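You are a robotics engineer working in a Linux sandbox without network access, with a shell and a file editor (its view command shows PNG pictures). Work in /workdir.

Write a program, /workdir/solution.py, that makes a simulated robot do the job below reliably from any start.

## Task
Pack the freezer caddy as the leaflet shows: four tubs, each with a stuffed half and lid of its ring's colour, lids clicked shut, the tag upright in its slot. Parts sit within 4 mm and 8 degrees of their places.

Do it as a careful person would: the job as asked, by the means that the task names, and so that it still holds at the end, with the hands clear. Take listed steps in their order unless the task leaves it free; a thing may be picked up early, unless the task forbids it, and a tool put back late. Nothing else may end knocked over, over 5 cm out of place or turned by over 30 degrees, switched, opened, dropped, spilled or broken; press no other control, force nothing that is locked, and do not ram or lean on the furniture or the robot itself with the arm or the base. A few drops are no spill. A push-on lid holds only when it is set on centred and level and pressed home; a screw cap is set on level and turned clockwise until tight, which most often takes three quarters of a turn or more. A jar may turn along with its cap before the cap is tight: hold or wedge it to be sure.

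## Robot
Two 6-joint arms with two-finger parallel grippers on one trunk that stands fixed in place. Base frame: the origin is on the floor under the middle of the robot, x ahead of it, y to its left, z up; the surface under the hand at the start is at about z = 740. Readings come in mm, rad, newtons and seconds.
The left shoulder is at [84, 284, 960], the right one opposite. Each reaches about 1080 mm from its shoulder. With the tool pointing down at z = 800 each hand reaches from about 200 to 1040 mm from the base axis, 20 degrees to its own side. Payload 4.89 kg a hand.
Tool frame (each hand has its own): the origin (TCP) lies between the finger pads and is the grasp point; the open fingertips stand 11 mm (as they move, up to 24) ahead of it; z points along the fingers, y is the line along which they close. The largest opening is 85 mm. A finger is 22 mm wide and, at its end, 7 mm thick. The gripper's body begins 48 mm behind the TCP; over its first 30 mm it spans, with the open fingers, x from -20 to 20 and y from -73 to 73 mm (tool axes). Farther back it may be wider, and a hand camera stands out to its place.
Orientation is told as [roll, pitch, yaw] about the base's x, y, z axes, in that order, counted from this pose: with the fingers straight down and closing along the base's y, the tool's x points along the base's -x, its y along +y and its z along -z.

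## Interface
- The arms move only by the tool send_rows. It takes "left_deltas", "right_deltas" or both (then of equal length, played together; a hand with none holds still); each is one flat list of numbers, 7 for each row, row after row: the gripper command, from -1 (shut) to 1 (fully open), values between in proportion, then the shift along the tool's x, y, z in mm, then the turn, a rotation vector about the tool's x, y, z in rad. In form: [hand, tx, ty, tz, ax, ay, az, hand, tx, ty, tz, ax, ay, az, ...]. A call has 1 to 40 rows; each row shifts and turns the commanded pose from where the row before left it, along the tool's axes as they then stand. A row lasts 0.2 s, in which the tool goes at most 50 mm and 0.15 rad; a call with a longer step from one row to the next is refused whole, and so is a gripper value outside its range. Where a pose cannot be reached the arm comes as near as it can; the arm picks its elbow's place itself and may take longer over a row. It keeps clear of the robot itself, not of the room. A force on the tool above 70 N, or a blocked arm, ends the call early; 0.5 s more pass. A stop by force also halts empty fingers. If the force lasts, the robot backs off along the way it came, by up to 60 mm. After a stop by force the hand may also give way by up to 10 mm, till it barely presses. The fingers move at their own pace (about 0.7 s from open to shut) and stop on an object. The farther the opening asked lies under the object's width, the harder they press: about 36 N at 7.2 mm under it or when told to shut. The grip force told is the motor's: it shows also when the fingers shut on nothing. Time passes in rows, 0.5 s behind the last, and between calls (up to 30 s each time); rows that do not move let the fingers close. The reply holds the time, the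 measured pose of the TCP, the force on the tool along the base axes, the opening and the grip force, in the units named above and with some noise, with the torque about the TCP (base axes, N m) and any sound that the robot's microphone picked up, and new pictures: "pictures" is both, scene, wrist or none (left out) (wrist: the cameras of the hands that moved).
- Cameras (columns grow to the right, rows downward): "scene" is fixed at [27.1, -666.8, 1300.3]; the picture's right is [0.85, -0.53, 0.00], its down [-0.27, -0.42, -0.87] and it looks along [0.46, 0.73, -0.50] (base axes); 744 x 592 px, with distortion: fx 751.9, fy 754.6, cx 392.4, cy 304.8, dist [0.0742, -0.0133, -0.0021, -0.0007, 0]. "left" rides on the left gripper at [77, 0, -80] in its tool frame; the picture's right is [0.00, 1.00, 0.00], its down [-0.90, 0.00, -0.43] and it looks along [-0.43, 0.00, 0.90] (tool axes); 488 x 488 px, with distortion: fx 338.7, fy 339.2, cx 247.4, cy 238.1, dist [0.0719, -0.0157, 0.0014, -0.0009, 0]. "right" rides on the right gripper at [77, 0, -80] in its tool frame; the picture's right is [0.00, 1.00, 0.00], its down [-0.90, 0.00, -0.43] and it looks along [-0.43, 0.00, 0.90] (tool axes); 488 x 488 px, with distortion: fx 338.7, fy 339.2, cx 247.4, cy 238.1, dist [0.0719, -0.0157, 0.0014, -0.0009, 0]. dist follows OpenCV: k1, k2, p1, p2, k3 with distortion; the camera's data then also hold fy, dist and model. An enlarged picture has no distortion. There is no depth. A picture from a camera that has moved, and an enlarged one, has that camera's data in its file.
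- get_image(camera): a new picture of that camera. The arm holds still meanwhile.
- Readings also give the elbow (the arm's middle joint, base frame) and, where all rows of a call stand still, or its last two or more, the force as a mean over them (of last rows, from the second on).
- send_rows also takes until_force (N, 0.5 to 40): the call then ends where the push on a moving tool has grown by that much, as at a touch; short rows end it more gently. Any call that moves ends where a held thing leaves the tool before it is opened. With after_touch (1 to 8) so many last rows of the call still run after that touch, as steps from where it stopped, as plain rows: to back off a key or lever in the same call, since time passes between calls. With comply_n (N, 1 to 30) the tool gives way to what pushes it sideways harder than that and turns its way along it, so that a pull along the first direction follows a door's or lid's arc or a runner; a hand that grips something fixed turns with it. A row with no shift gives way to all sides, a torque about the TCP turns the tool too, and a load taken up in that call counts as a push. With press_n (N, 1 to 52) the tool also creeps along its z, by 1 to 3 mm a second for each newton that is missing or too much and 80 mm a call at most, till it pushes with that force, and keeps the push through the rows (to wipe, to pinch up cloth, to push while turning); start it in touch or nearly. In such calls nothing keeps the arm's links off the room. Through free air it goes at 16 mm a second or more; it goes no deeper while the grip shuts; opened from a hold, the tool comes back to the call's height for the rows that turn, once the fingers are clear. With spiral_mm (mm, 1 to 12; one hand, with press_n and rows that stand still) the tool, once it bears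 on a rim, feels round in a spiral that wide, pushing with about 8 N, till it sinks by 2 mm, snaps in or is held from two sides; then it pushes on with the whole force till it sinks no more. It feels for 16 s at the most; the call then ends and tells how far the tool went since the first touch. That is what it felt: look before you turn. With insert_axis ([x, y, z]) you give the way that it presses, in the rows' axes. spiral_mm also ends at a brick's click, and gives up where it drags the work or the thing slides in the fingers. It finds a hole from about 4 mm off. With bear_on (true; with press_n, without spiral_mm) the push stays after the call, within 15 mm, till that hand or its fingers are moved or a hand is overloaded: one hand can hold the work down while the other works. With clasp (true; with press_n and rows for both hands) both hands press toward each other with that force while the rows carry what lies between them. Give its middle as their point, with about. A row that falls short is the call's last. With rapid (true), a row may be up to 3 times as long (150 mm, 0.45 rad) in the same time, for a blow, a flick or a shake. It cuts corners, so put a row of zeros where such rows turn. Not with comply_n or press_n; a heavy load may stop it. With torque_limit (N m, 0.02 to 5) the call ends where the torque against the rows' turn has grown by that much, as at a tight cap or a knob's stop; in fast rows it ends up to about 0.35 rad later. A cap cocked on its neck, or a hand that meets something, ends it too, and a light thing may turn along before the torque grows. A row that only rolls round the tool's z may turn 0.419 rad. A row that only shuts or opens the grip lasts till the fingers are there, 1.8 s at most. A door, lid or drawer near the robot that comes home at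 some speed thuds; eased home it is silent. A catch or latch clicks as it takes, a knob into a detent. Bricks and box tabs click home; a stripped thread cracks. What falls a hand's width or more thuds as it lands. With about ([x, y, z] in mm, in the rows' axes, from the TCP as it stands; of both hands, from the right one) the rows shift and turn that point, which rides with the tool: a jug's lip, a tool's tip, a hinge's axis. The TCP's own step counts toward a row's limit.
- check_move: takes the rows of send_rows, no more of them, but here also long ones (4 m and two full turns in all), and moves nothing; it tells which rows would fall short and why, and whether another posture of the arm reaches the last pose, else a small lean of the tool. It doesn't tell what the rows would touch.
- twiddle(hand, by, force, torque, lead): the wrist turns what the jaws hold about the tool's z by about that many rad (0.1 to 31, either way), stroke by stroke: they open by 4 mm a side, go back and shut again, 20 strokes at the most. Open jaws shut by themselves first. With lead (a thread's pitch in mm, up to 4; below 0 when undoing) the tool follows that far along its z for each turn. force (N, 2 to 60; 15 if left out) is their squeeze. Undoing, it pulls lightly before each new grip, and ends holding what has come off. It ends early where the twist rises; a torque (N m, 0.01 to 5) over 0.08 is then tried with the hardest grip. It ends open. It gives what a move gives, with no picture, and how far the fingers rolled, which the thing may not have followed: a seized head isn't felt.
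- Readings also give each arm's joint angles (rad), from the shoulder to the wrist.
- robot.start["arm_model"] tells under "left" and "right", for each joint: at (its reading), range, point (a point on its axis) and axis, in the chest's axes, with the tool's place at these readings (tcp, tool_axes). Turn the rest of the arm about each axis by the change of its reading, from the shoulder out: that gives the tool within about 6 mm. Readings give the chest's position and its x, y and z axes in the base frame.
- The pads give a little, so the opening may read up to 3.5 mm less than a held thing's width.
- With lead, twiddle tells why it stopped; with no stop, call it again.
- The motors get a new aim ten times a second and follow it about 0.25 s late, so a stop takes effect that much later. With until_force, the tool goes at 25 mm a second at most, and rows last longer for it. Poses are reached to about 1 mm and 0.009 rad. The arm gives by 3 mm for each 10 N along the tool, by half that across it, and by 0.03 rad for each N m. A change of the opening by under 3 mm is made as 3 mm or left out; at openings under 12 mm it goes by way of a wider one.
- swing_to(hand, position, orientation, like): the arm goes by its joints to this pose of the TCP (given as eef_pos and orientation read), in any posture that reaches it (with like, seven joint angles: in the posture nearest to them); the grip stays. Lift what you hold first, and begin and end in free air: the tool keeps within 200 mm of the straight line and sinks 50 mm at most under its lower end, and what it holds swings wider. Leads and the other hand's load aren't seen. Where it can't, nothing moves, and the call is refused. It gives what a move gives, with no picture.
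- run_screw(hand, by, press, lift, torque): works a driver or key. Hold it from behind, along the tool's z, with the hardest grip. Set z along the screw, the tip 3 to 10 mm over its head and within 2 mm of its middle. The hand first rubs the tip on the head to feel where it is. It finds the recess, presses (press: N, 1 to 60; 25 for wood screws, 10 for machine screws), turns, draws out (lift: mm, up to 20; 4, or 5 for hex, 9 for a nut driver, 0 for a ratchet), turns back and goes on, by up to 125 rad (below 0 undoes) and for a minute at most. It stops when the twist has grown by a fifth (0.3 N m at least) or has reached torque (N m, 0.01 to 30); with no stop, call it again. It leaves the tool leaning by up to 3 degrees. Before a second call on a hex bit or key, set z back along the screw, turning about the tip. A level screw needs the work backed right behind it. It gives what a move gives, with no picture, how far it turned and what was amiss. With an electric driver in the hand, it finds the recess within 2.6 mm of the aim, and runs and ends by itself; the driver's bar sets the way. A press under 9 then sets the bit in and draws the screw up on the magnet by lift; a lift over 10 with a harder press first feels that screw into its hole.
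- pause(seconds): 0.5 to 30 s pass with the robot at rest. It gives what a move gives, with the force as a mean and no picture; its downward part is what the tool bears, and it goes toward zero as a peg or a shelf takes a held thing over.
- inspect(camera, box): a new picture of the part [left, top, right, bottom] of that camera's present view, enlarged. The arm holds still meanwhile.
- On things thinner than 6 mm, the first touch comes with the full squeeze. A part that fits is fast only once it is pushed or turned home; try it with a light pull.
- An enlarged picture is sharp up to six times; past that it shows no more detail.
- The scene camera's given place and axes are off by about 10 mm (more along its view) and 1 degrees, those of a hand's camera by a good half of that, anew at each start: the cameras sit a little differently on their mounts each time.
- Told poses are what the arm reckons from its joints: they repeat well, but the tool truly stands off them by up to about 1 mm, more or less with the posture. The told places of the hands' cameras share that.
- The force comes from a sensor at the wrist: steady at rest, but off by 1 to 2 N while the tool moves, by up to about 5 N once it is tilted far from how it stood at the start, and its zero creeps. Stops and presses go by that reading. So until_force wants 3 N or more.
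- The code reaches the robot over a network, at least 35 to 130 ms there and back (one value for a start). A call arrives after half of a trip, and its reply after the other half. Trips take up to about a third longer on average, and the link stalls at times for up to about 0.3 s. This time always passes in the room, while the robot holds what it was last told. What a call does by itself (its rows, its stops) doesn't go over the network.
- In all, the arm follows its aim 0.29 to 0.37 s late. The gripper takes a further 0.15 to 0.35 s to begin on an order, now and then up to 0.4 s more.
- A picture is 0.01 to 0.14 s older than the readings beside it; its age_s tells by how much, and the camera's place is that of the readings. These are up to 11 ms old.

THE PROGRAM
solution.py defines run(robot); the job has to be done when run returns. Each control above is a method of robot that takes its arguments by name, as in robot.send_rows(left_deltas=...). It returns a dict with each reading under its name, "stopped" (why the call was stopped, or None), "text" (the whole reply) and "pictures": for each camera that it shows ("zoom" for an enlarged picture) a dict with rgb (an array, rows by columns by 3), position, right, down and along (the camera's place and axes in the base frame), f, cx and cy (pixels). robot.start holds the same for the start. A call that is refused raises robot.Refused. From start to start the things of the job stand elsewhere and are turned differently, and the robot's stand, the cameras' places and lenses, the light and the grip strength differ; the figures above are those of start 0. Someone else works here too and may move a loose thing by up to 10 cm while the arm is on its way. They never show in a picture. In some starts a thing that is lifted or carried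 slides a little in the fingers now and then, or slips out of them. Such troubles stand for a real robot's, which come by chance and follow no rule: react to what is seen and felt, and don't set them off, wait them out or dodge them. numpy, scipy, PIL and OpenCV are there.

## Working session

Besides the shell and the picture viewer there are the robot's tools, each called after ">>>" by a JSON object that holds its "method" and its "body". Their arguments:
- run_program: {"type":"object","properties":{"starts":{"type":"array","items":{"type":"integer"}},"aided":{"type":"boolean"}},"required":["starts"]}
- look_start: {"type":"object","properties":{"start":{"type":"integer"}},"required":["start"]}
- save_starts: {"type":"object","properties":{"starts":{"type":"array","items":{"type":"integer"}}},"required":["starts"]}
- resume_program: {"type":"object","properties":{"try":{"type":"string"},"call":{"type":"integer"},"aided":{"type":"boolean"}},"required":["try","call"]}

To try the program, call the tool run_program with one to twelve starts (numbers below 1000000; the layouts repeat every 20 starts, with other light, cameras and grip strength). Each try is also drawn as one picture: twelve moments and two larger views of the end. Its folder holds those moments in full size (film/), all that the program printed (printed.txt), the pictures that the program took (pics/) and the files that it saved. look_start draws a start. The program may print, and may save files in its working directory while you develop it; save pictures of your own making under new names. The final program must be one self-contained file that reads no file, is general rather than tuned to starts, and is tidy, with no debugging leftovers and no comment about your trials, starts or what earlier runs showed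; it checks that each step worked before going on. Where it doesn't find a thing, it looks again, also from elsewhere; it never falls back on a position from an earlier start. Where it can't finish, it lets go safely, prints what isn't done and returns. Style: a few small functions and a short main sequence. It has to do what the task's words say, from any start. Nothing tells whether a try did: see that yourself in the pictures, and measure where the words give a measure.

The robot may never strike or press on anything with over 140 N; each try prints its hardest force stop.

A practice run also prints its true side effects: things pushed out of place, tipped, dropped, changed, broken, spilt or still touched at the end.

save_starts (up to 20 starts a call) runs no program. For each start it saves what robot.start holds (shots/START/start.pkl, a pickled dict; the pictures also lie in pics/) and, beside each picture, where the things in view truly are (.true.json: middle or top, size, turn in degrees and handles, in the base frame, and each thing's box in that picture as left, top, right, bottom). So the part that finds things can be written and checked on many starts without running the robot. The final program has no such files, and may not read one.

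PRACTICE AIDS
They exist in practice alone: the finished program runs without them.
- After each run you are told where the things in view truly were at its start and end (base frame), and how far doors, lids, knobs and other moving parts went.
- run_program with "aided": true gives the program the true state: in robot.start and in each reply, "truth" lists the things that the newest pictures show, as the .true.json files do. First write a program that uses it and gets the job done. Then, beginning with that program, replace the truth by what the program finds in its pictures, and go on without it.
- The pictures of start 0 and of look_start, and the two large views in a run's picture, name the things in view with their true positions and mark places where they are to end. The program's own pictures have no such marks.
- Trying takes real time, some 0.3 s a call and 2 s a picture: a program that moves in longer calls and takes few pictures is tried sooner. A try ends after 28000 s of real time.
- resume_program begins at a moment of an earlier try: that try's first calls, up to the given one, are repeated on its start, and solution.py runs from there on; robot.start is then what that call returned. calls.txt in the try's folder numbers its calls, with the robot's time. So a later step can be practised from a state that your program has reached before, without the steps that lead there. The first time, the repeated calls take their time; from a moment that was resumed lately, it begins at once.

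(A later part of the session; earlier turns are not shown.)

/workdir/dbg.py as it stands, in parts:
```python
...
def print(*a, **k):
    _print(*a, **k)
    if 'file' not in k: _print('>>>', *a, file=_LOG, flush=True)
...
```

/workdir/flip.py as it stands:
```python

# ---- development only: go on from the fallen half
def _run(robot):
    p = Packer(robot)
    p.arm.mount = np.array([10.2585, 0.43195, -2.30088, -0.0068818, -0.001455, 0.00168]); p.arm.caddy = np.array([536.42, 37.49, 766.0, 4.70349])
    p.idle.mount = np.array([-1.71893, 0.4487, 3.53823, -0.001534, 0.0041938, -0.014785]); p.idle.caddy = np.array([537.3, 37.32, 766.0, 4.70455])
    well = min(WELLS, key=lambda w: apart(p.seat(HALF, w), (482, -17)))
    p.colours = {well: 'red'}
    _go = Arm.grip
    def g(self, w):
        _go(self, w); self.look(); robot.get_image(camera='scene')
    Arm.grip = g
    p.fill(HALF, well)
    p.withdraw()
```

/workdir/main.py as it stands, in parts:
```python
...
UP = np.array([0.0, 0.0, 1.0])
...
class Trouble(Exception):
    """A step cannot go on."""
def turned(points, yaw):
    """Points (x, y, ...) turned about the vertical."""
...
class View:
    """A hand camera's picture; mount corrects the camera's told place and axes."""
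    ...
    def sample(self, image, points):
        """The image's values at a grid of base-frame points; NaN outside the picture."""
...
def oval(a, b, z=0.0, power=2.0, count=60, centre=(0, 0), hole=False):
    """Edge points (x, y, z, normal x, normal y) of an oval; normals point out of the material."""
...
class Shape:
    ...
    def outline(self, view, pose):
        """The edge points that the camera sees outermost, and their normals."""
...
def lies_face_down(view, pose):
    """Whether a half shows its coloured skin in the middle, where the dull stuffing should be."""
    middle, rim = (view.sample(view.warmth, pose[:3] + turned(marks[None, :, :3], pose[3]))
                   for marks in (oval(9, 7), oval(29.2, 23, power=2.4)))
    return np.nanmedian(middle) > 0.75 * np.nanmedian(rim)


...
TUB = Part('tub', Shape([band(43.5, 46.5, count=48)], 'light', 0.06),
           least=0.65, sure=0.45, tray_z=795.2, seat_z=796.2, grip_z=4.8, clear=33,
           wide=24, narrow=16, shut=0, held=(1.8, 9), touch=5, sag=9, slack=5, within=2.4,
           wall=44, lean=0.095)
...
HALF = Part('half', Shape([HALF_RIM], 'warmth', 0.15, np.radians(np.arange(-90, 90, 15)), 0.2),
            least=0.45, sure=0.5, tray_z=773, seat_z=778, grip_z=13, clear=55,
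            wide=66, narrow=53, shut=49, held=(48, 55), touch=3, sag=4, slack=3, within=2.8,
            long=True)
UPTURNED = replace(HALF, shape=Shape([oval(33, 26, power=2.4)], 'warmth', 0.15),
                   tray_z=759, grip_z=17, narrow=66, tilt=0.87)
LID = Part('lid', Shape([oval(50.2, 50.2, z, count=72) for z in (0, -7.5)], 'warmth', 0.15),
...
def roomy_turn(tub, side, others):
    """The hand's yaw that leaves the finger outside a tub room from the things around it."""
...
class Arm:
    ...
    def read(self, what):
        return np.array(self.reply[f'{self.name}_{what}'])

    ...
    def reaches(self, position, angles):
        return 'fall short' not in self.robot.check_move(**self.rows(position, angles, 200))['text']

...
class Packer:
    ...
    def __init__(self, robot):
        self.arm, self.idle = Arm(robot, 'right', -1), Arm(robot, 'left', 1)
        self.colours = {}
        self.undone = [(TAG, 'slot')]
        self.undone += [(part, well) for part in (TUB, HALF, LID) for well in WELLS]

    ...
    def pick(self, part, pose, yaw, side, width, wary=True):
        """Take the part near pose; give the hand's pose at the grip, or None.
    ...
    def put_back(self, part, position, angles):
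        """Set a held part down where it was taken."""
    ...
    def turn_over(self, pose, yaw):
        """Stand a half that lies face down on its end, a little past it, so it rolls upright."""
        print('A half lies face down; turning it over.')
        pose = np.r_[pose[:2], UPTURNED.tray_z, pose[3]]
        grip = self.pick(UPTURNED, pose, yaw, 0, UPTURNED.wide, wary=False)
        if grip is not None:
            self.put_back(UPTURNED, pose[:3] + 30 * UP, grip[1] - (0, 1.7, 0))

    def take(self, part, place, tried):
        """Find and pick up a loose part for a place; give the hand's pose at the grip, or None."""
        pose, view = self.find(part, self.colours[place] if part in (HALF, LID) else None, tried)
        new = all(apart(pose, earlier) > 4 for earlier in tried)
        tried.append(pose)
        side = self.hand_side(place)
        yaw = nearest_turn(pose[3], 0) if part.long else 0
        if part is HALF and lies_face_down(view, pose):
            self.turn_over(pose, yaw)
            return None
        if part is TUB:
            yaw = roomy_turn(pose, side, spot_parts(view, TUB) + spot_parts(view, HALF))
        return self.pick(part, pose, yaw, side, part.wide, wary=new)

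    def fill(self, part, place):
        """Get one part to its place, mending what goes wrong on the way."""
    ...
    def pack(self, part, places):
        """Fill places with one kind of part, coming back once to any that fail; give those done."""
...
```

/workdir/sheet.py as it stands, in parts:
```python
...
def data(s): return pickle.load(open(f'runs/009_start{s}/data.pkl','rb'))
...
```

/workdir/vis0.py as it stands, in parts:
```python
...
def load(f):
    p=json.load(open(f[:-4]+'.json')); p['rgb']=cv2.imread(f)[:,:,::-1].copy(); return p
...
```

View /workdir/my/flip1.png

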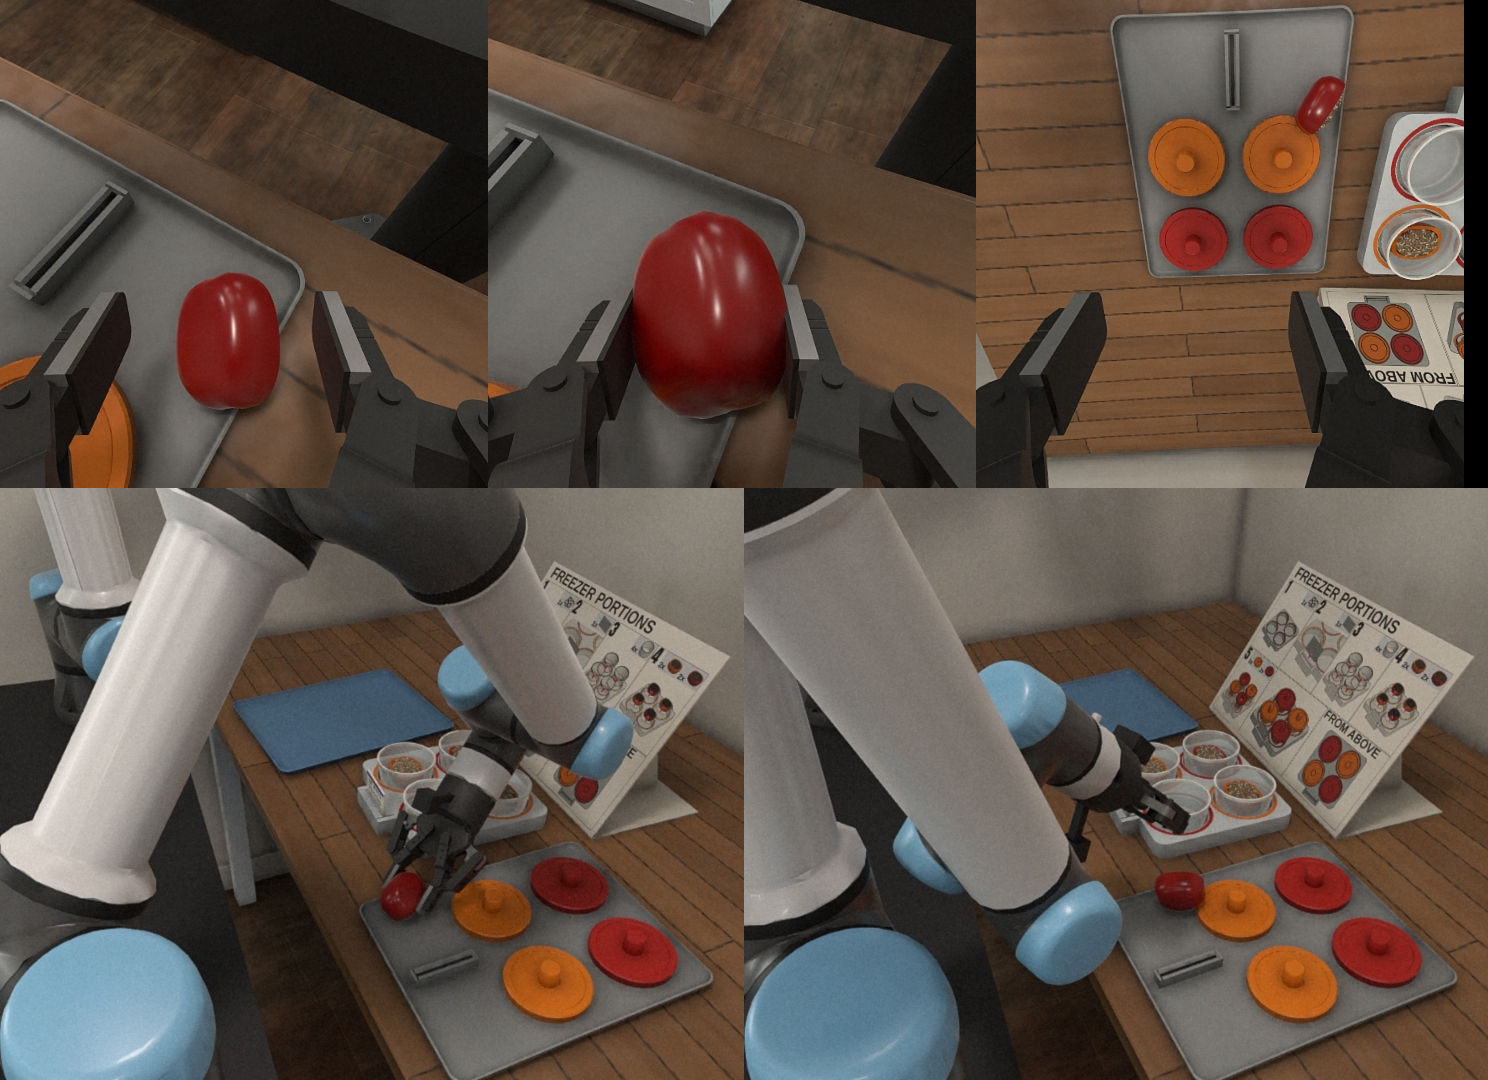

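```bash
cd /workdir; python3 - <<'EOF'
s = open('main.py').read()
def rep(a, b, n=1):
    global s
    assert s.count(a) == n, (a, s.count(a))
    s = s.replace(a, b)
rep('''        """Stand a half that lies face down on its end, a little past it, so it rolls upright."""
        print('A half lies face down; turning it over.')
        pose = np.r_[pose[:2], UPTURNED.tray_z, pose[3]]
        grip = self.pick(UPTURNED, pose, yaw, 0, UPTURNED.wide, wary=False)
        if grip is not None:
            self.put_back(UPTURNED, pose[:3] + 30 * UP, grip[1] - (0, 1.7, 0))
''', '''        """Stand an upturned half on its end where a tub stood, so that it rolls face up."""
        print('A half lies face down; turning it over.')
        spot, angles = np.r_[max(self.cleared)[:2], 785], np.array([0, -0.8, 0])
        if not self.arm.reaches(spot, angles):
            raise Trouble('it lies face down')
        pose = np.r_[pose[:2], UPTURNED.tray_z, pose[3]]
        if self.pick(UPTURNED, pose, yaw, 0, UPTURNED.wide, wary=False):
            self.put_back(UPTURNED, spot, angles)
''')
rep('''        if part is TUB:
            yaw = roomy_turn(''', '''        if part is TUB:
            self.cleared.append(tuple(pose))
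            yaw = roomy_turn(''')
rep('''        self.colours = {}
''', '''        self.colours, self.cleared = {}, []
''')
rep("tray_z=759, grip_z=17, narrow=66, tilt=0.87)", "tray_z=759, grip_z=17, narrow=66, shut=50, tilt=0.87)")
open('main.py', 'w').write(s)
s = open('flip.py').read()
rep("    p.colours = {well: 'red'}\n", "    p.colours = {well: 'red'}; p.cleared = [(591, 264, 795, 0), (555, 434, 795, 0)]; p.arm.width = 49\n")
rep("    p.fill(HALF, well)\n", "    p.pack(HALF, [well])\n")
open('flip.py', 'w').write(s)
EOF
cat main.py dbg.py flip.py > solution.py; python3 -c "import solution" ; rm -f log.txt
```

```text
(no output)
```

>>> {"method": "resume_program", "body": {"try": "021_start419", "call": 265}}

```text
start 419: the program ran to its end; ended at 633 s after 262 calls; force stops 0; side effects: none; picture: runs/026_start419/film.png
truly, at the start (base frame, mm): freezer caddy middle [523.0, 37.0, 753.0], turned -90.0 degrees; freezer tub middle [555.0, 434.0, 770.0], turned 41.0 degrees; red stuffed half middle [333.0, 402.0, 763.0], turned 15.0 degrees; freezer tub middle [591.0, 264.0, 770.0], turned 125.0 degrees; orange stuffed half middle [372.0, -199.0, 763.0], turned -4.0 degrees; freezer tub middle [438.0, 398.0, 770.0], turned -83.0 degrees; orange stuffed half middle [351.0, 247.0, 763.0], turned -2.0 degrees; freezer tub middle [452.0, 275.0, 770.0], turned -83.0 degrees; red stuffed half middle [378.0, -347.0, 763.0], turned 7.0 degrees; freezer tag middle [379.0, -273.0, 772.0], turned 2.0 degrees; red tub lid middle [597.0, -203.0, 759.0], turned -88.0 degrees; orange tub lid middle [477.0, -207.0, 759.0], turned -88.0 degrees; orange tub lid middle [481.0, -331.0, 759.0], turned -88.0 degrees; red tub lid middle [601.0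, -326.0, 759.0], turned -88.0 degrees; grey lid tray middle [491.0, -269.0, 749.0], turned -88.0 degrees; freezer leaflet middle [785.0, 81.0, 873.0], turned -91.0 degrees
truly, at the end (base frame, mm): freezer caddy middle [523.0, 37.0, 753.0], turned -90.0 degrees; freezer tub middle [484.0, 92.0, 771.0], turned 42.0 degrees; red stuffed half middle [590.0, 93.0, 768.0], turned -91.0 degrees; freezer tub middle [481.0, -18.0, 771.0], turned 121.0 degrees; orange stuffed half middle [484.0, 93.0, 768.0], turned 89.0 degrees; freezer tub middle [591.0, 93.0, 771.0], turned -83.0 degrees; orange stuffed half middle [590.0, -18.0, 768.0], turned -90.0 degrees; freezer tub middle [590.0, -19.0, 771.0], turned -82.0 degrees; red stuffed half middle [473.0, -17.0, 772.0], turned 84.0 degrees; freezer tag middle [412.0, 40.0, 776.0], turned 90.0 degrees; red tub lid middle [597.0, -203.0, 759.0], turned -88.0 degrees; orange tub lid middle [477.0, -207.0, 759.0], turned -88.0 degrees; orange tub lid middle [481.0, -331.0, 759.0], turned -88.0 degrees; red tub lid middle [601.0, -326.0, 759.0], turned -88.0 degrees
A half lies face down; turning it over.
Missed the half; looking again.
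A half lies face down; turning it over.
Missed the half; looking again.
A half lies face down; turning it over.
Missed the half; looking again.
A half lies face down; turning it over.
Missed the half; looking again.
A half lies face down; turning it over.
Missed the half; looking again.
A half lies face down; turning it over.
Missed the half; looking again.
Leaving the half (well 4): it would not go in.
The half is not in its place yet; trying again.
The half is not in its place yet; trying again.
The half is not in its place yet; trying again.
The half is not in its place yet; trying again.
The half is not in its place yet; trying again.
The half is not in its place yet; trying again.
Leaving the half (well 4): it would not go in.
```

```bash
cd /workdir; cut -c1-190 runs/026_start419/log.txt | head -48; python3 - <<'EOF'
import glob, cv2, numpy as np
fs = sorted(glob.glob('runs/026_start419/pics/*.png')); print([f.split('/')[-1] for f in fs][:30])
EOF
```

```text
r 367.6 find<take [456.8, -292.9, 1119.0] [0.002, 0.004, -0.004] e [0.4, -0.4, -1.0] F [0.6, 1.3, -0.9] op 48.6 0.1 
    FIT 0 find<take half [376.2, -160.2, 773.0] 35.2 d [-0.8, 0.5, 0.0] 5.2 q 0.64
>>> A half lies face down; turning it over.
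r 370.9 pick<turn_over [385.6, -152.5, 835.0] [0.0, 0.871, 0.621] e [-1.2, 0.2, 0.0] F [0.5, 3.3, 0.7] op 66.8 0.1 
    FIT 1 pick<turn_over caddy [375.8, -159.9, 759.0] 26.9 d [-0.4, 0.2, 0.0] -8.3 q 0.79
r 372.3 pick<turn_over [387.7, -154.0, 805.1] [0.0, 0.869, 0.471] e [0.3, 0.0, 0.1] F [0.6, 3.2, 1.2] op 66.8 0.1 
r 374.8 lower<pick [387.7, -154.0, 769.9] [0.0, 0.869, 0.471] e [0.0, 0.0, -0.1] F [0.4, 3.4, 1.2] op 66.8 0.1 
    FIT 2 pick<turn_over caddy [372.4, -163.1, 759.0] 21.8 d [-3.5, -3.2, 0.0] -5.2 q 0.76
r 376.4 grip<pick [387.7, -154.0, 769.8] [-0.002, 0.869, 0.471] e [0.0, 0.0, -0.1] F [0.6, 3.4, 0.9] op 50.4 1.2 
r 378.7 pick<turn_over [388.0, -154.1, 834.6] [0.0, 0.869, 0.471] e [0.3, -0.1, -0.2] F [0.4, 2.9, 0.4] op 49.7 0.0 
>>> Missed the half; looking again.
r 382.6 rise<find [387.9, -154.1, 905.2] [0.0, 0.869, 0.471] e [-0.1, 0.0, 0.2] F [0.4, 3.6, 0.9] op 49.7 0.0 
r 385.2 find<take [455.4, -292.8, 1120.6] [0.002, -0.002, -0.002] e [-1.0, -0.3, 0.6] F [0.4, 0.9, -0.6] op 49.7 0.1 
    FIT 4 find<take half [375.1, -161.2, 773.0] 30.0 d [-1.6, -0.3, 0.0] 0.0 q 0.61
>>> A half lies face down; turning it over.
r 388.2 pick<turn_over [386.1, -154.5, 834.5] [-0.005, 0.871, 0.518] e [-0.3, 0.2, -0.5] F [0.2, 3.0, 1.6] op 66.8 0.1 
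    FIT 5 pick<turn_over caddy [374.3, -161.0, 759.0] 21.8 d [-0.8, 0.2, 0.0] -8.3 q 0.82
r 389.7 pick<turn_over [386.7, -156.8, 805.0] [0.003, 0.878, 0.386] e [0.3, -0.6, 0.0] F [0.6, 3.4, 1.4] op 66.8 0.1 
r 390.8 pick<turn_over [387.0, -156.1, 805.2] [0.005, 0.866, 0.385] e [0.6, 0.1, 0.2] F [0.5, 3.0, 0.9] op 66.8 0.1 
r 391.9 pick<turn_over [386.4, -155.8, 804.6] [-0.002, 0.869, 0.375] e [0.0, 0.4, -0.4] F [0.7, 3.0, 1.4] op 66.8 0.1 
r 394.3 lower<pick [386.6, -156.0, 769.6] [-0.002, 0.869, 0.375] e [0.2, -0.2, -0.4] F [0.7, 3.0, 2.1] op 66.8 0.0 
    FIT 6 pick<turn_over caddy [371.3, -163.4, 759.0] 19.6 d [-3.1, -2.3, 0.0] -2.2 q 0.78
r 396.3 grip<pick [386.7, -156.0, 769.7] [-0.002, 0.869, 0.375] e [0.1, 0.0, 0.1] F [0.8, 3.2, 2.0] op 50.4 1.1 
r 398.6 pick<turn_over [386.3, -156.2, 834.8] [-0.002, 0.869, 0.375] e [-0.4, -0.2, 0.1] F [0.1, 3.4, 1.3] op 49.7 0.1 
>>> Missed the half; looking again.
r 402.4 rise<find [386.3, -156.2, 905.2] [-0.002, 0.867, 0.375] e [0.0, 0.0, 0.2] F [0.9, 3.1, 1.8] op 49.7 0.0 
r 404.9 find<take [456.0, -292.2, 1120.0] [0.0, 0.004, -0.002] e [-0.4, 0.3, 0.0] F [0.0, 0.8, -0.5] op 49.7 0.0 
    FIT 8 find<take half [374.9, -160.9, 773.0] 26.0 d [0.1, 0.5, 0.0] -4.0 q 0.63
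>>> A half lies face down; turning it over.
r 408.0 pick<turn_over [386.8, -155.2, 834.8] [-0.011, 0.867, 0.449] e [0.2, 0.0, -0.2] F [0.7, 3.5, 1.4] op 66.8 0.1 
    FIT 9 pick<turn_over caddy [374.3, -161.0, 759.0] 17.6 d [-0.6, -0.0, 0.0] -8.4 q 0.84
r 409.4 pick<turn_over [386.8, -157.4, 804.6] [0.009, 0.869, 0.314] e [0.1, -0.4, -0.4] F [0.6, 3.2, 1.6] op 66.8 0.1 
r 411.8 lower<pick [387.2, -157.5, 770.2] [0.009, 0.869, 0.314] e [0.4, -0.1, 0.2] F [0.5, 3.0, 1.6] op 66.8 0.1 
    FIT 10 pick<turn_over caddy [370.9, -163.1, 759.0] 15.0 d [-3.4, -2.2, 0.0] -2.6 q 0.74
r 413.4 grip<pick [387.3, -157.5, 770.2] [0.009, 0.869, 0.314] e [0.1, 0.0, 0.0] F [0.9, 3.1, 1.7] op 50.4 2.0 
r 415.6 pick<turn_over [386.9, -156.5, 835.1] [0.009, 0.869, 0.314] e [-0.4, 1.0, -0.1] F [0.6, 2.7, 1.4] op 49.7 0.1 
>>> Missed the half; looking again.
r 419.4 rise<find [387.1, -156.7, 904.9] [0.009, 0.867, 0.314] e [0.2, -0.2, -0.1] F [0.7, 4.0, 1.4] op 49.7 0.1 
r 422.0 find<take [456.6, -292.4, 1120.6] [0.0, 0.003, -0.005] e [0.2, 0.1, 0.6] F [0.4, 1.0, -0.7] op 49.7 0.1 
    FIT 12 find<take half [375.6, -159.8, 773.0] 20.8 d [-0.0, 0.3, 0.0] 5.8 q 0.64
>>> A half lies face down; turning it over.
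r 425.1 pick<turn_over [388.0, -155.3, 834.5] [-0.007, 0.871, 0.36] e [0.3, -0.2, -0.5] F [0.7, 3.1, 1.3] op 66.8 0.0 
    FIT 13 pick<turn_over caddy [374.4, -160.0, 759.0] 13.2 d [-1.1, -0.3, 0.0] -7.6 q 0.83
r 426.5 pick<turn_over [387.0, -157.2, 805.0] [0.003, 0.868, 0.234] e [-0.1, -0.1, 0.0] F [0.6, 2.9, 1.6] op 66.8 0.0 
r 429.0 lower<pick [386.9, -157.3, 769.9] [0.003, 0.868, 0.234] e [-0.1, -0.1, -0.1] F [0.6, 2.9, 1.4] op 66.8 0.0 
    FIT 14 pick<turn_over caddy [371.1, -161.6, 759.0] 10.3 d [-3.3, -1.6, 0.0] -2.9 q 0.76
r 430.7 grip<pick [386.9, -157.3, 770.0] [0.003, 0.868, 0.234] e [0.0, 0.0, 0.1] F [0.8, 2.5, 1.9] op 50.4 1.9 
r 432.9 pick<turn_over [386.8, -157.8, 835.4] [0.003, 0.868, 0.234] e [-0.1, -0.5, 0.4] F [0.8, 2.9, 1.3] op 49.7 0.1 
['305_right.png', '307_right.png', '311_right.png', '314_right.png', '316_right.png', '317_scene.png', '323_right.png', '327_right.png', '332_right.png', '334_right.png', '335_scene.png', '341_right.png', '345_right.png', '348_right.png', '350_right.png', '351_scene.png', '357_right.png', '361_right.png', '364_right.png', '366_right.png', '367_scene.png', '373_right.png', '377_right.png', '380_right.png', '382_right.png', '383_scene.png', '387_right.png', '388_scene.png', '393_right.png', '397_right.png']
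```

```bash
cd /workdir; grep -n "put_back\|>>>\|find<take half\|let_go<put\|heard" runs/026_start419/log.txt | cut -c1-190 | head -50; python3 - <<'EOF'
import pickle, numpy as np, cv2
from main import *
D = pickle.load(open('runs/026_start419/data.pkl', 'rb'))
for i, d in enumerate(D[:36]):
    for n, p, s in d['fits']:
        if n == 'half':
            v = View(d['pic'], d['mount'])
            m, r = (v.sample(v.warmth, p[:3] + turned(marks[None, :, :3], p[3])) for marks in (oval(9, 7), oval(29.2, 23, power=2.4)))
            print(i, d['tag'], np.round(p, 1), round(s, 2), np.nanmedian(m).round(2), np.nanmedian(r).round(2))
EOF
```

```text
2:    FIT 0 find<take half [376.2, -160.2, 773.0] 35.2 d [-0.8, 0.5, 0.0] 5.2 q 0.64
3:>>> A half lies face down; turning it over.
11:>>> Missed the half; looking again.
14:    FIT 4 find<take half [375.1, -161.2, 773.0] 30.0 d [-1.6, -0.3, 0.0] 0.0 q 0.61
15:>>> A half lies face down; turning it over.
25:>>> Missed the half; looking again.
28:    FIT 8 find<take half [374.9, -160.9, 773.0] 26.0 d [0.1, 0.5, 0.0] -4.0 q 0.63
29:>>> A half lies face down; turning it over.
37:>>> Missed the half; looking again.
40:    FIT 12 find<take half [375.6, -159.8, 773.0] 20.8 d [-0.0, 0.3, 0.0] 5.8 q 0.64
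41:>>> A half lies face down; turning it over.
49:>>> Missed the half; looking again.
52:    FIT 16 find<take half [375.6, -160.6, 773.0] 15.0 d [0.2, 0.2, 0.0] -0.0 q 0.63
53:>>> A half lies face down; turning it over.
63:>>> Missed the half; looking again.
66:    FIT 21 find<take half [375.7, -160.4, 773.0] 15.7 d [0.4, -0.7, 0.0] 0.7 q 0.62
67:>>> A half lies face down; turning it over.
76:>>> Missed the half; looking again.
77:>>> Leaving the half (well 4): it would not go in.
80:    FIT 25 find<take half [375.3, -160.1, 773.0] 11.3 d [-0.5, 0.5, 0.0] -3.7 q 0.62
108:>>> The half is not in its place yet; trying again.
138:>>> The half is not in its place yet; trying again.
169:>>> The half is not in its place yet; trying again.
201:>>> The half is not in its place yet; trying again.
216:>>> The half is not in its place yet; trying again.
226:>>> The half is not in its place yet; trying again.
227:>>> Leaving the half (well 4): it would not go in.
0 find<take [ 3.762e+02 -1.602e+02  7.730e+02  6.000e-01] 0.64 0.46 0.51
4 find<take [ 3.751e+02 -1.612e+02  7.730e+02  5.000e-01] 0.61 0.46 0.5
8 find<take [ 3.749e+02 -1.609e+02  7.730e+02  5.000e-01] 0.63 0.45 0.5
12 find<take [ 3.756e+02 -1.598e+02  7.730e+02  4.000e-01] 0.64 0.44 0.51
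16 find<take [ 3.756e+02 -1.606e+02  7.730e+02  3.000e-01] 0.63 0.4 0.51
21 find<take [ 3.757e+02 -1.604e+02  7.730e+02  3.000e-01] 0.62 0.4 0.51
25 find<take [ 3.753e+02 -1.601e+02  7.730e+02  2.000e-01] 0.62 0.36 0.51
26 pick<take [ 3.758e+02 -1.587e+02  7.730e+02  3.000e-01] 0.61 0.44 0.49
27 pick<take [ 3.750e+02 -1.593e+02  7.730e+02  3.000e-01] 0.48 0.53 0.46
30 line_up<deliver [480.6 -18.9 834.6   4.7] 0.51 0.54 0.32
31 line_up<deliver [482.6 -17.8 833.    4.7] 0.5 0.53 0.3
33 look_over<examine [482.4 -17.7 778.    4.7] 0.61 0.39 0.37
34 pick<fill [482.6 -17.  778.    4.7] 0.62 0.47 0.38
35 pick<fill [482.5 -15.5 778.    4.7] 0.41 0.53 0.35
```

```bash
cd /workdir; cat > inv.py <<'EOF'
import pickle, glob, numpy as np, sys
from main import *
OV = [(9, 7), (13, 10), (16, 12), (19, 14)]
def feats(view, pose):
    g = lambda m: view.sample(view.warmth, pose[:3] + turned(m[None, :, :3], pose[3]))
    r = np.nanmedian(g(oval(29.2, 23, power=2.4)))
    return [np.nanpercentile(g(oval(*o)), q) / r for o in OV for q in (50, 30)]
up, dn = [], []
for f in sorted(glob.glob('runs/01[5-9]*/data.pkl') + glob.glob('runs/02[156]*/data.pkl')):
    try: D = pickle.load(open(f, 'rb'))
    except Exception: continue
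    for i, d in enumerate(D):
        if not (d['tag'].startswith('find') or 'examine' in d['tag']): continue
        for n, p, s in d['fits']:
            if n == 'half' and s > 0.45:
                v = View(d['pic'], d['mount'])
                x = feats(v, p)
                bad = ('021_start419' in f and i >= 68) or (('025_' in f or '026_' in f) and s < 0.75)
                (dn if bad else up).append(x)
up, dn = np.array(up), np.array(dn)
print(len(up), len(dn))
print([(o, q) for o in OV for q in (50, 30)])
print('up max', np.round(np.nanmax(up, 0), 2)); print('up 99', np.round(np.nanpercentile(up, 99, 0), 2)); print('dn min', np.round(np.nanmin(dn, 0), 2))
EOF
python3 inv.py
```

```text
784 16
[((9, 7), 50), ((9, 7), 30), ((13, 10), 50), ((13, 10), 30), ((16, 12), 50), ((16, 12), 30), ((19, 14), 50), ((19, 14), 30)]
up max [0.66 0.63 0.65 0.6  0.64 0.59 0.64 0.58]
up 99 [0.62 0.6  0.62 0.58 0.61 0.56 0.6  0.55]
dn min [0.72 0.5  0.75 0.63 0.91 0.86 0.92 0.87]
```

```bash
cd /workdir; sed -i 's/for marks in (oval(9, 7), oval(29.2, 23, power=2.4)))/for marks in (oval(18, 13), oval(29.2, 23, power=2.4)))/; s/> 0.75 \* np.nanmedian(rim)/> 0.78 * np.nanmedian(rim)/; s/narrow=66, shut=50, tilt/narrow=66, shut=49.3, tilt/' main.py; cat main.py dbg.py flip.py > solution.py; python3 -c "import solution" ; rm -f log.txt
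```

```text
(no output)
```

>>> {"method": "resume_program", "body": {"try": "021_start419", "call": 265}}

```text
start 419: the program ran to its end; ended at 581 s after 201 calls; force stops 0; side effects: none; picture: runs/027_start419/film.png
truly, at the start (base frame, mm): freezer caddy middle [523.0, 37.0, 753.0], turned -90.0 degrees; freezer tub middle [555.0, 434.0, 770.0], turned 41.0 degrees; red stuffed half middle [333.0, 402.0, 763.0], turned 15.0 degrees; freezer tub middle [591.0, 264.0, 770.0], turned 125.0 degrees; orange stuffed half middle [372.0, -199.0, 763.0], turned -4.0 degrees; freezer tub middle [438.0, 398.0, 770.0], turned -83.0 degrees; orange stuffed half middle [351.0, 247.0, 763.0], turned -2.0 degrees; freezer tub middle [452.0, 275.0, 770.0], turned -83.0 degrees; red stuffed half middle [378.0, -347.0, 763.0], turned 7.0 degrees; freezer tag middle [379.0, -273.0, 772.0], turned 2.0 degrees; red tub lid middle [597.0, -203.0, 759.0], turned -88.0 degrees; orange tub lid middle [477.0, -207.0, 759.0], turned -88.0 degrees; orange tub lid middle [481.0, -331.0, 759.0], turned -88.0 degrees; red tub lid middle [601.0, -326.0, 759.0], turned -88.0 degrees; grey lid tray middle [491.0, -269.0, 749.0], turned -88.0 degrees; freezer leaflet middle [785.0, 81.0, 873.0], turned -91.0 degrees
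truly, at the end (base frame, mm): freezer caddy middle [523.0, 37.0, 753.0], turned -90.0 degrees; freezer tub middle [484.0, 92.0, 771.0], turned 42.0 degrees; red stuffed half middle [590.0, 93.0, 768.0], turned -91.0 degrees; freezer tub middle [482.0, -18.0, 771.0], turned 125.0 degrees; orange stuffed half middle [484.0, 93.0, 768.0], turned 89.0 degrees; freezer tub middle [591.0, 93.0, 771.0], turned -83.0 degrees; orange stuffed half middle [590.0, -18.0, 768.0], turned -90.0 degrees; freezer tub middle [590.0, -19.0, 771.0], turned -82.0 degrees; red stuffed half middle [372.0, -159.0, 767.0], turned -10.0 degrees; freezer tag middle [412.0, 40.0, 776.0], turned 90.0 degrees; red tub lid middle [597.0, -203.0, 759.0], turned -88.0 degrees; orange tub lid middle [477.0, -207.0, 759.0], turned -88.0 degrees; orange tub lid middle [481.0, -331.0, 759.0], turned -88.0 degrees; red tub lid middle [601.0, -326.0, 759.0], turned -88.0 degrees
A half lies face down; turning it over.
Missed the half; looking again.
A half lies face down; turning it over.
Missed the half; looking again.
A half lies face down; turning it over.
Missed the half; looking again.
A half lies face down; turning it over.
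Missed the half; looking again.
A half lies face down; turning it over.
Missed the half; looking again.
A half lies face down; turning it over.
Missed the half; looking again.
Leaving the half (well 4): it would not go in.
A half lies face down; turning it over.
Missed the half; looking again.
A half lies face down; turning it over.
Missed the half; looking again.
A half lies face down; turning it over.
Missed the half; looking again.
A half lies face down; turning it over.
Missed the half; looking again.
A half lies face down; turning it over.
Missed the half; looking again.
A half lies face down; turning it over.
Missed the half; looking again.
Leaving the half (well 4): it would not go in.
```

```bash
cd /workdir; grep -A2 "^r.* grip<pick" runs/027_start419/log.txt | cut -c1-150 | grep -v ">>>\|^--" | head -24;  python3 - <<'EOF'
import pickle, numpy as np, cv2
from main import *
D = pickle.load(open('runs/027_start419/data.pkl', 'rb'))
def draw(d):
    v = View(d['pic'], d['mount']); im = d['pic']['rgb'].copy()
    H, W = im.shape[:2]; uu, vv = np.meshgrid(np.arange(W, dtype=np.float32), np.arange(H, dtype=np.float32))
    for n, p, s in d['fits']:
        pts, _ = UPTURNED.shape.outline(v, p)
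        for u, w in zip(v.sample(uu, pts[None])[0], v.sample(vv, pts[None])[0]):
            if np.isfinite(u): cv2.circle(im, (int(u), int(w)), 1, (0, 255, 0), -1)
    return im
ims = [draw(D[i]) for i in (1, 2, 3)]
cv2.imwrite('my/flip2.png', cv2.cvtColor(np.hstack(ims), cv2.COLOR_RGB2BGR))
EOF
```

```text
r 376.2 grip<pick [387.9, -153.6, 769.7] [0.007, 0.864, 0.466] e [0.0, -0.1, 0.0] F [0.2, 3.1, 1.1] op 50.0 0.8 
r 378.5 pick<turn_over [387.9, -153.5, 834.2] [0.007, 0.864, 0.466] e [0.0, 0.1, -0.5] F [0.5, 2.8, 0.6] op 49.7 0.1 
r 393.7 grip<pick [386.2, -155.5, 769.9] [0.0, 0.869, 0.367] e [0.0, 0.0, 0.1] F [-0.1, 3.5, 1.6] op 50.4 2.2 
r 395.9 pick<turn_over [386.1, -155.6, 835.3] [0.0, 0.869, 0.367] e [-0.1, -0.1, 0.4] F [0.0, 3.6, 0.9] op 49.7 0.0 
r 413.1 grip<pick [385.9, -156.4, 770.3] [-0.002, 0.862, 0.302] e [0.1, 0.0, 0.1] F [1.0, 3.6, 1.5] op 50.0 2.0 
r 415.4 pick<turn_over [385.7, -156.6, 834.8] [-0.002, 0.862, 0.302] e [-0.2, -0.2, -0.5] F [1.4, 3.4, 1.4] op 49.7 0.1 
r 431.3 grip<pick [386.5, -157.7, 770.5] [0.002, 0.869, 0.234] e [0.0, 0.0, 0.1] F [1.3, 2.6, 1.4] op 50.4 1.4 
r 433.5 pick<turn_over [386.3, -157.7, 835.2] [0.002, 0.867, 0.234] e [-0.2, 0.0, -0.3] F [1.0, 3.3, 0.8] op 49.7 0.1 
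r 448.4 grip<pick [386.2, -158.3, 770.0] [0.002, 0.873, 0.161] e [0.0, 0.1, 0.1] F [0.7, 3.0, 1.2] op 50.0 1.4 
r 450.7 pick<turn_over [386.1, -158.3, 834.9] [0.002, 0.873, 0.161] e [-0.1, 0.0, -0.1] F [0.4, 3.1, 1.1] op 49.7 0.0 
r 465.6 grip<pick [385.3, -159.4, 770.2] [0.005, 0.874, 0.065] e [0.0, 0.0, 0.0] F [1.2, 2.9, 2.0] op 50.0 1.4 
r 467.8 pick<turn_over [385.4, -159.5, 835.0] [0.006, 0.873, 0.067] e [0.1, -0.1, -0.2] F [0.6, 3.2, 1.1] op 49.7 0.0 
r 482.3 grip<pick [385.0, -160.2, 770.0] [0.005, 0.869, -0.009] e [0.1, 0.0, 0.1] F [1.4, 2.3, 1.8] op 50.4 1.5 
r 484.6 pick<turn_over [385.0, -160.2, 835.0] [0.007, 0.869, -0.007] e [0.0, 0.0, 0.0] F [1.1, 3.3, 1.0] op 49.7 0.0 
r 499.0 grip<pick [384.9, -156.8, 770.2] [0.005, 0.871, 0.091] e [0.0, -0.1, 0.0] F [0.8, 3.0, 1.5] op 50.0 0.8 
r 501.2 pick<turn_over [384.1, -156.9, 835.0] [0.005, 0.871, 0.091] e [-0.8, -0.1, -0.2] F [1.2, 3.1, 1.3] op 49.7 0.0 
r 515.9 grip<pick [385.0, -155.1, 770.4] [-0.002, 0.876, 0.033] e [0.0, 0.0, 0.0] F [0.7, 2.8, 1.6] op 50.0 0.7 
r 518.2 pick<turn_over [383.8, -155.2, 835.1] [-0.002, 0.876, 0.033] e [-1.2, -0.1, -0.3] F [1.0, 2.8, 1.2] op 49.7 0.0 
r 532.9 grip<pick [385.8, -154.7, 770.3] [0.005, 0.869, -0.108] e [0.0, 0.0, 0.1] F [1.0, 2.4, 1.7] op 50.0 1.3 
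r 535.1 pick<turn_over [386.1, -154.8, 835.2] [0.005, 0.869, -0.108] e [0.3, -0.1, -0.1] F [1.0, 3.2, 0.8] op 49.7 0.1 
r 553.6 grip<pick [385.4, -156.3, 769.1] [-0.009, 0.866, -0.204] e [0.3, -0.1, -0.7] F [0.9, 2.5, 1.8] op 53.2 1.2 ['stopped in row 2 (right hand): th
r 554.8 grip<pick [385.4, -156.3, 769.2] [-0.009, 0.866, -0.204] e [0.0, 0.0, 0.1] F [0.8, 2.3, 2.0] op 50.4 2.7 
r 557.0 pick<turn_over [385.2, -156.1, 834.5] [-0.009, 0.866, -0.204] e [-0.2, 0.2, 0.3] F [1.3, 3.0, 1.7] op 49.7 0.1 
r 572.6 grip<pick [387.3, -161.6, 770.4] [-0.002, 0.868, -0.25] e [0.0, -0.1, 0.1] F [0.9, 2.2, 2.7] op 50.0 2.1 
```

View /workdir/my/flip2.png

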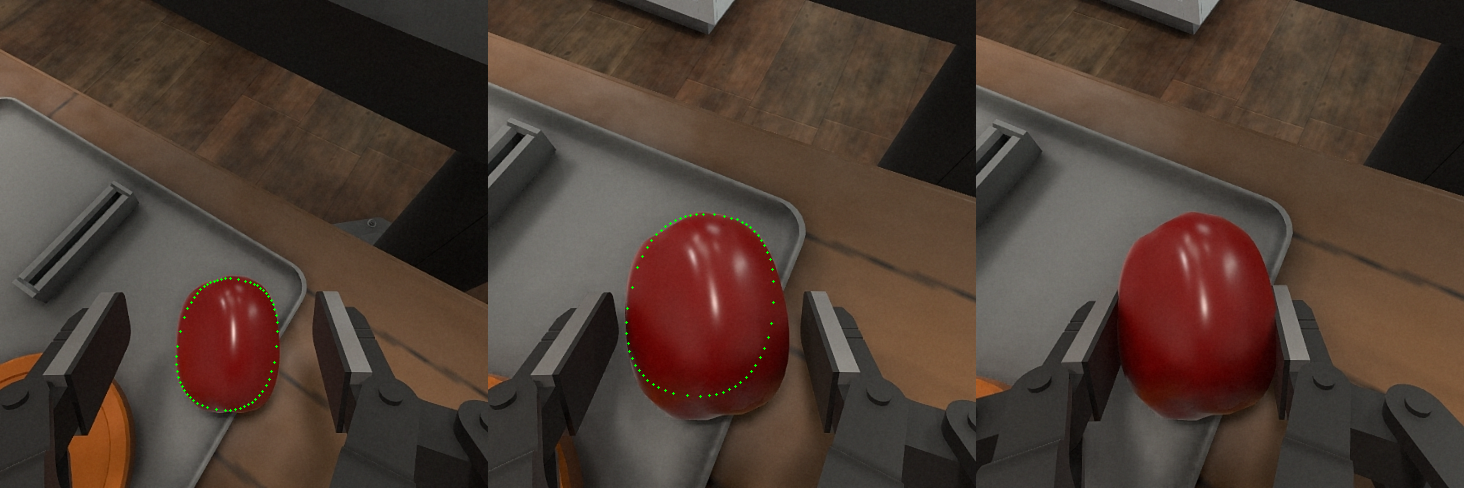

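```bash
cd /workdir; sed -i 's/tray_z=759, grip_z=17, narrow=66, shut=49.3, tilt=0.87/tray_z=767, grip_z=7, narrow=66, tilt=0.87/; s/Shape(\[oval(33, 26, power=2.4)\]/Shape([oval(34, 26, power=2.6)]/' main.py; grep -n -A1 "^UPTURNED" main.py; cat main.py dbg.py flip.py > solution.py; python3 -c "import solution" ; rm -f log.txt
```

```text
336:UPTURNED = replace(HALF, shape=Shape([oval(34, 26, power=2.6)], 'warmth', 0.15),
337-                   tray_z=767, grip_z=7, narrow=66, tilt=0.87)
```

>>> {"method": "resume_program", "body": {"try": "021_start419", "call": 265}}

```text
start 419: the program ran to its end; ended at 452 s after 66 calls; force stops 0; side effects: none; picture: runs/028_start419/film.png
truly, at the start (base frame, mm): freezer caddy middle [523.0, 37.0, 753.0], turned -90.0 degrees; freezer tub middle [555.0, 434.0, 770.0], turned 41.0 degrees; red stuffed half middle [333.0, 402.0, 763.0], turned 15.0 degrees; freezer tub middle [591.0, 264.0, 770.0], turned 125.0 degrees; orange stuffed half middle [372.0, -199.0, 763.0], turned -4.0 degrees; freezer tub middle [438.0, 398.0, 770.0], turned -83.0 degrees; orange stuffed half middle [351.0, 247.0, 763.0], turned -2.0 degrees; freezer tub middle [452.0, 275.0, 770.0], turned -83.0 degrees; red stuffed half middle [378.0, -347.0, 763.0], turned 7.0 degrees; freezer tag middle [379.0, -273.0, 772.0], turned 2.0 degrees; red tub lid middle [597.0, -203.0, 759.0], turned -88.0 degrees; orange tub lid middle [477.0, -207.0, 759.0], turned -88.0 degrees; orange tub lid middle [481.0, -331.0, 759.0], turned -88.0 degrees; red tub lid middle [601.0, -326.0, 759.0], turned -88.0 degrees; grey lid tray middle [491.0, -269.0, 749.0], turned -88.0 degrees; freezer leaflet middle [785.0, 81.0, 873.0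], turned -91.0 degrees
truly, at the end (base frame, mm): freezer caddy middle [523.0, 37.0, 753.0], turned -90.0 degrees; freezer tub middle [484.0, 92.0, 771.0], turned 42.0 degrees; red stuffed half middle [590.0, 93.0, 768.0], turned -91.0 degrees; freezer tub middle [482.0, -18.0, 771.0], turned 125.0 degrees; orange stuffed half middle [484.0, 93.0, 768.0], turned 89.0 degrees; freezer tub middle [591.0, 93.0, 771.0], turned -83.0 degrees; orange stuffed half middle [590.0, -18.0, 768.0], turned -90.0 degrees; freezer tub middle [590.0, -19.0, 771.0], turned -82.0 degrees; red stuffed half middle [600.0, 322.0, 767.0], turned -28.0 degrees; freezer tag middle [412.0, 40.0, 776.0], turned 90.0 degrees; red tub lid middle [597.0, -203.0, 759.0], turned -88.0 degrees; orange tub lid middle [477.0, -208.0, 759.0], turned -88.0 degrees; orange tub lid middle [482.0, -331.0, 759.0], turned -88.0 degrees; red tub lid middle [602.0, -327.0, 759.0], turned -88.0 degrees
A half lies face down; turning it over.
Missed the half; looking again.
Leaving the half (well 4): no loose half is to be seen.
Leaving the half (well 4): no loose half is to be seen.
```

```bash
cd /workdir; cut -c1-190 runs/028_start419/log.txt | head -30; python3 - <<'EOF'
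import glob, cv2, numpy as np
fs = sorted(glob.glob('runs/028_start419/pics/*.png')); print([f.split('/')[-1] for f in fs][:30])
sc = [f for f in fs if 'scene' in f]; i = fs.index(sc[1])
a = [cv2.imread(f) for f in (fs[i-1], fs[i+1], fs[i+2])]
b = [cv2.imread(f) for f in sc[:2]]
top = np.hstack(a); bot = np.hstack(b)
cv2.imwrite('my/flip1.png', np.vstack([np.pad(top, ((0,0),(0,bot.shape[1]-top.shape[1]),(0,0))), bot]))
EOF
```

```text
r 367.6 find<take [456.3, -292.5, 1119.2] [0.005, -0.001, 0.0] e [-0.1, 0.0, -0.8] F [0.5, 1.1, -1.0] op 48.6 0.1 
    FIT 0 find<take half [376.6, -160.8, 773.0] 44.6 d [0.4, 0.2, 0.0] -0.4 q 0.65
>>> A half lies face down; turning it over.
r 370.9 pick<turn_over [379.2, -158.0, 836.6] [-0.005, 0.874, 0.771] e [-1.2, -1.0, 0.1] F [0.4, 3.1, 1.1] op 65.5 0.1 
    FIT 1 pick<turn_over caddy [377.6, -158.5, 767.0] 34.6 d [1.0, 2.3, 0.0] -10.0 q 0.78
r 372.3 pick<turn_over [382.5, -155.0, 806.3] [0.01, 0.872, 0.613] e [0.5, 0.4, -0.2] F [0.1, 3.2, 1.3] op 65.5 0.1 
r 373.4 pick<turn_over [381.1, -155.4, 806.4] [0.0, 0.866, 0.604] e [-0.9, 0.0, -0.1] F [0.2, 3.4, 1.2] op 65.5 0.1 
r 374.5 pick<turn_over [382.0, -155.7, 806.6] [-0.009, 0.874, 0.599] e [0.0, -0.3, 0.1] F [0.1, 3.4, 0.9] op 65.5 0.1 
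r 377.1 lower<pick [382.1, -155.8, 771.5] [-0.009, 0.874, 0.599] e [0.1, -0.1, -0.0] F [0.5, 3.3, 1.2] op 65.5 0.0 
    FIT 2 pick<turn_over caddy [376.0, -158.8, 767.0] 38.7 d [-1.5, -0.4, 0.0] 4.1 q 0.95
r 378.7 grip<pick [381.8, -154.9, 772.4] [0.0, 0.874, 0.602] e [-0.3, 0.9, 0.9] F [-0.4, 5.9, 3.9] op 49.7 2.4 
r 380.9 pick<turn_over [382.5, -155.6, 836.3] [-0.009, 0.872, 0.599] e [0.7, -0.7, -1.1] F [0.5, 3.0, 0.0] op 49.3 1.5 
r 382.5 rise<put_back [382.6, -155.6, 905.1] [-0.009, 0.872, 0.599] e [0.1, 0.0, 0.1] F [0.2, 3.7, 0.1] op 49.3 1.2 
r 386.2 put_back<turn_over [592.1, 264.2, 905.6] [0.002, -0.8, -0.007] e [1.1, 0.2, 0.6] F [-0.2, -1.9, -1.3] op 48.6 0.0 ['heard: thud']
r 387.6 put_back<turn_over [590.6, 263.8, 830.6] [0.002, -0.801, 0.002] e [-0.4, -0.2, 0.6] F [0.2, -1.5, -0.8] op 48.6 0.1 
r 389.8 lower<put_back [590.5, 263.7, 802.2] [0.002, -0.799, 0.003] e [-0.1, -0.1, 27.2] F [0.4, -1.8, -1.5] op 48.6 0.1 ['stopped in row 8 (right hand): the force on the tool changed by as 
r 391.3 grip<let_go [590.4, 263.6, 802.4] [0.002, -0.799, 0.002] e [-0.1, -0.1, 0.2] F [0.3, -1.6, -1.1] op 66.8 0.0 
r 393.2 let_go<put_back [590.4, 263.5, 827.1] [0.002, -0.799, 0.002] e [0.0, -0.1, -0.3] F [0.1, -1.1, -1.7] op 66.8 0.1 
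r 394.6 rise<let_go [590.5, 263.8, 867.3] [0.002, -0.799, 0.002] e [0.1, 0.3, 0.2] F [0.7, -1.4, -1.3] op 66.8 0.0 
>>> Missed the half; looking again.
r 395.9 rise<find [590.8, 263.7, 904.5] [0.002, -0.799, 0.003] e [0.3, -0.1, -0.5] F [0.2, -1.0, -1.7] op 66.8 0.1 
r 399.6 find<take [456.4, -292.8, 1121.0] [0.003, 0.0, 0.004] e [-0.0, -0.3, 1.0] F [0.7, 0.9, -0.6] op 66.8 0.1 
r 401.8 park<change_arms [556.7, -362.6, 1179.6] [-0.005, 0.003, -0.003] e [0.3, -0.1, -0.4] F [-0.2, 1.0, -0.4] op 66.8 0.0 
l 403.5 find<take [457.5, 366.7, 1120.0] [0.002, -0.002, 0.004] e [0.2, -0.6, 0.0] F [1.5, 0.6, 0.2] op 85.0 0.0 
    FIT 6 find<take half [592.8, 88.7, 773.0] -93.0 d [-0.5, 0.2, 0.0] -3.0 q 0.94
l 405.5 find<take [576.7, 306.6, 1119.6] [-0.005, 0.002, -0.005] e [-0.6, -0.7, -0.4] F [0.1, 0.5, 1.3] op 85.0 0.1 
    FIT 7 find<take half [591.2, 89.4, 773.0] -93.0 d [-0.0, -1.5, 0.0] -3.0 q 0.94
l 407.6 park<change_arms [557.6, 437.6, 1180.7] [0.002, 0.004, -0.005] e [0.3, 0.3, 0.7] F [0.8, -0.6, 0.3] op 85.0 0.0 
r 409.4 find<take [576.7, -231.8, 1120.0] [0.002, 0.002, -0.004] e [0.3, 0.7, 0.0] F [0.3, 0.5, -0.4] op 66.8 0.0 
r 412.0 find<take [376.5, -364.1, 1120.1] [0.0, -0.002, 0.006] e [0.1, -1.6, 0.1] F [0.7, 0.9, -0.2] op 66.8 0.0 
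['305_right.png', '307_right.png', '311_right.png', '316_right.png', '318_right.png', '319_scene.png', '326_right.png', '327_scene.png', '332_right.png', '335_left.png', '337_left.png', '340_right.png', '342_right.png', '346_left.png', '348_left.png', '351_right.png', '353_right.png', '356_left.png', '358_left.png', '361_right.png', '364_right.png', '367_left.png', '369_left.png', '372_right.png']
```

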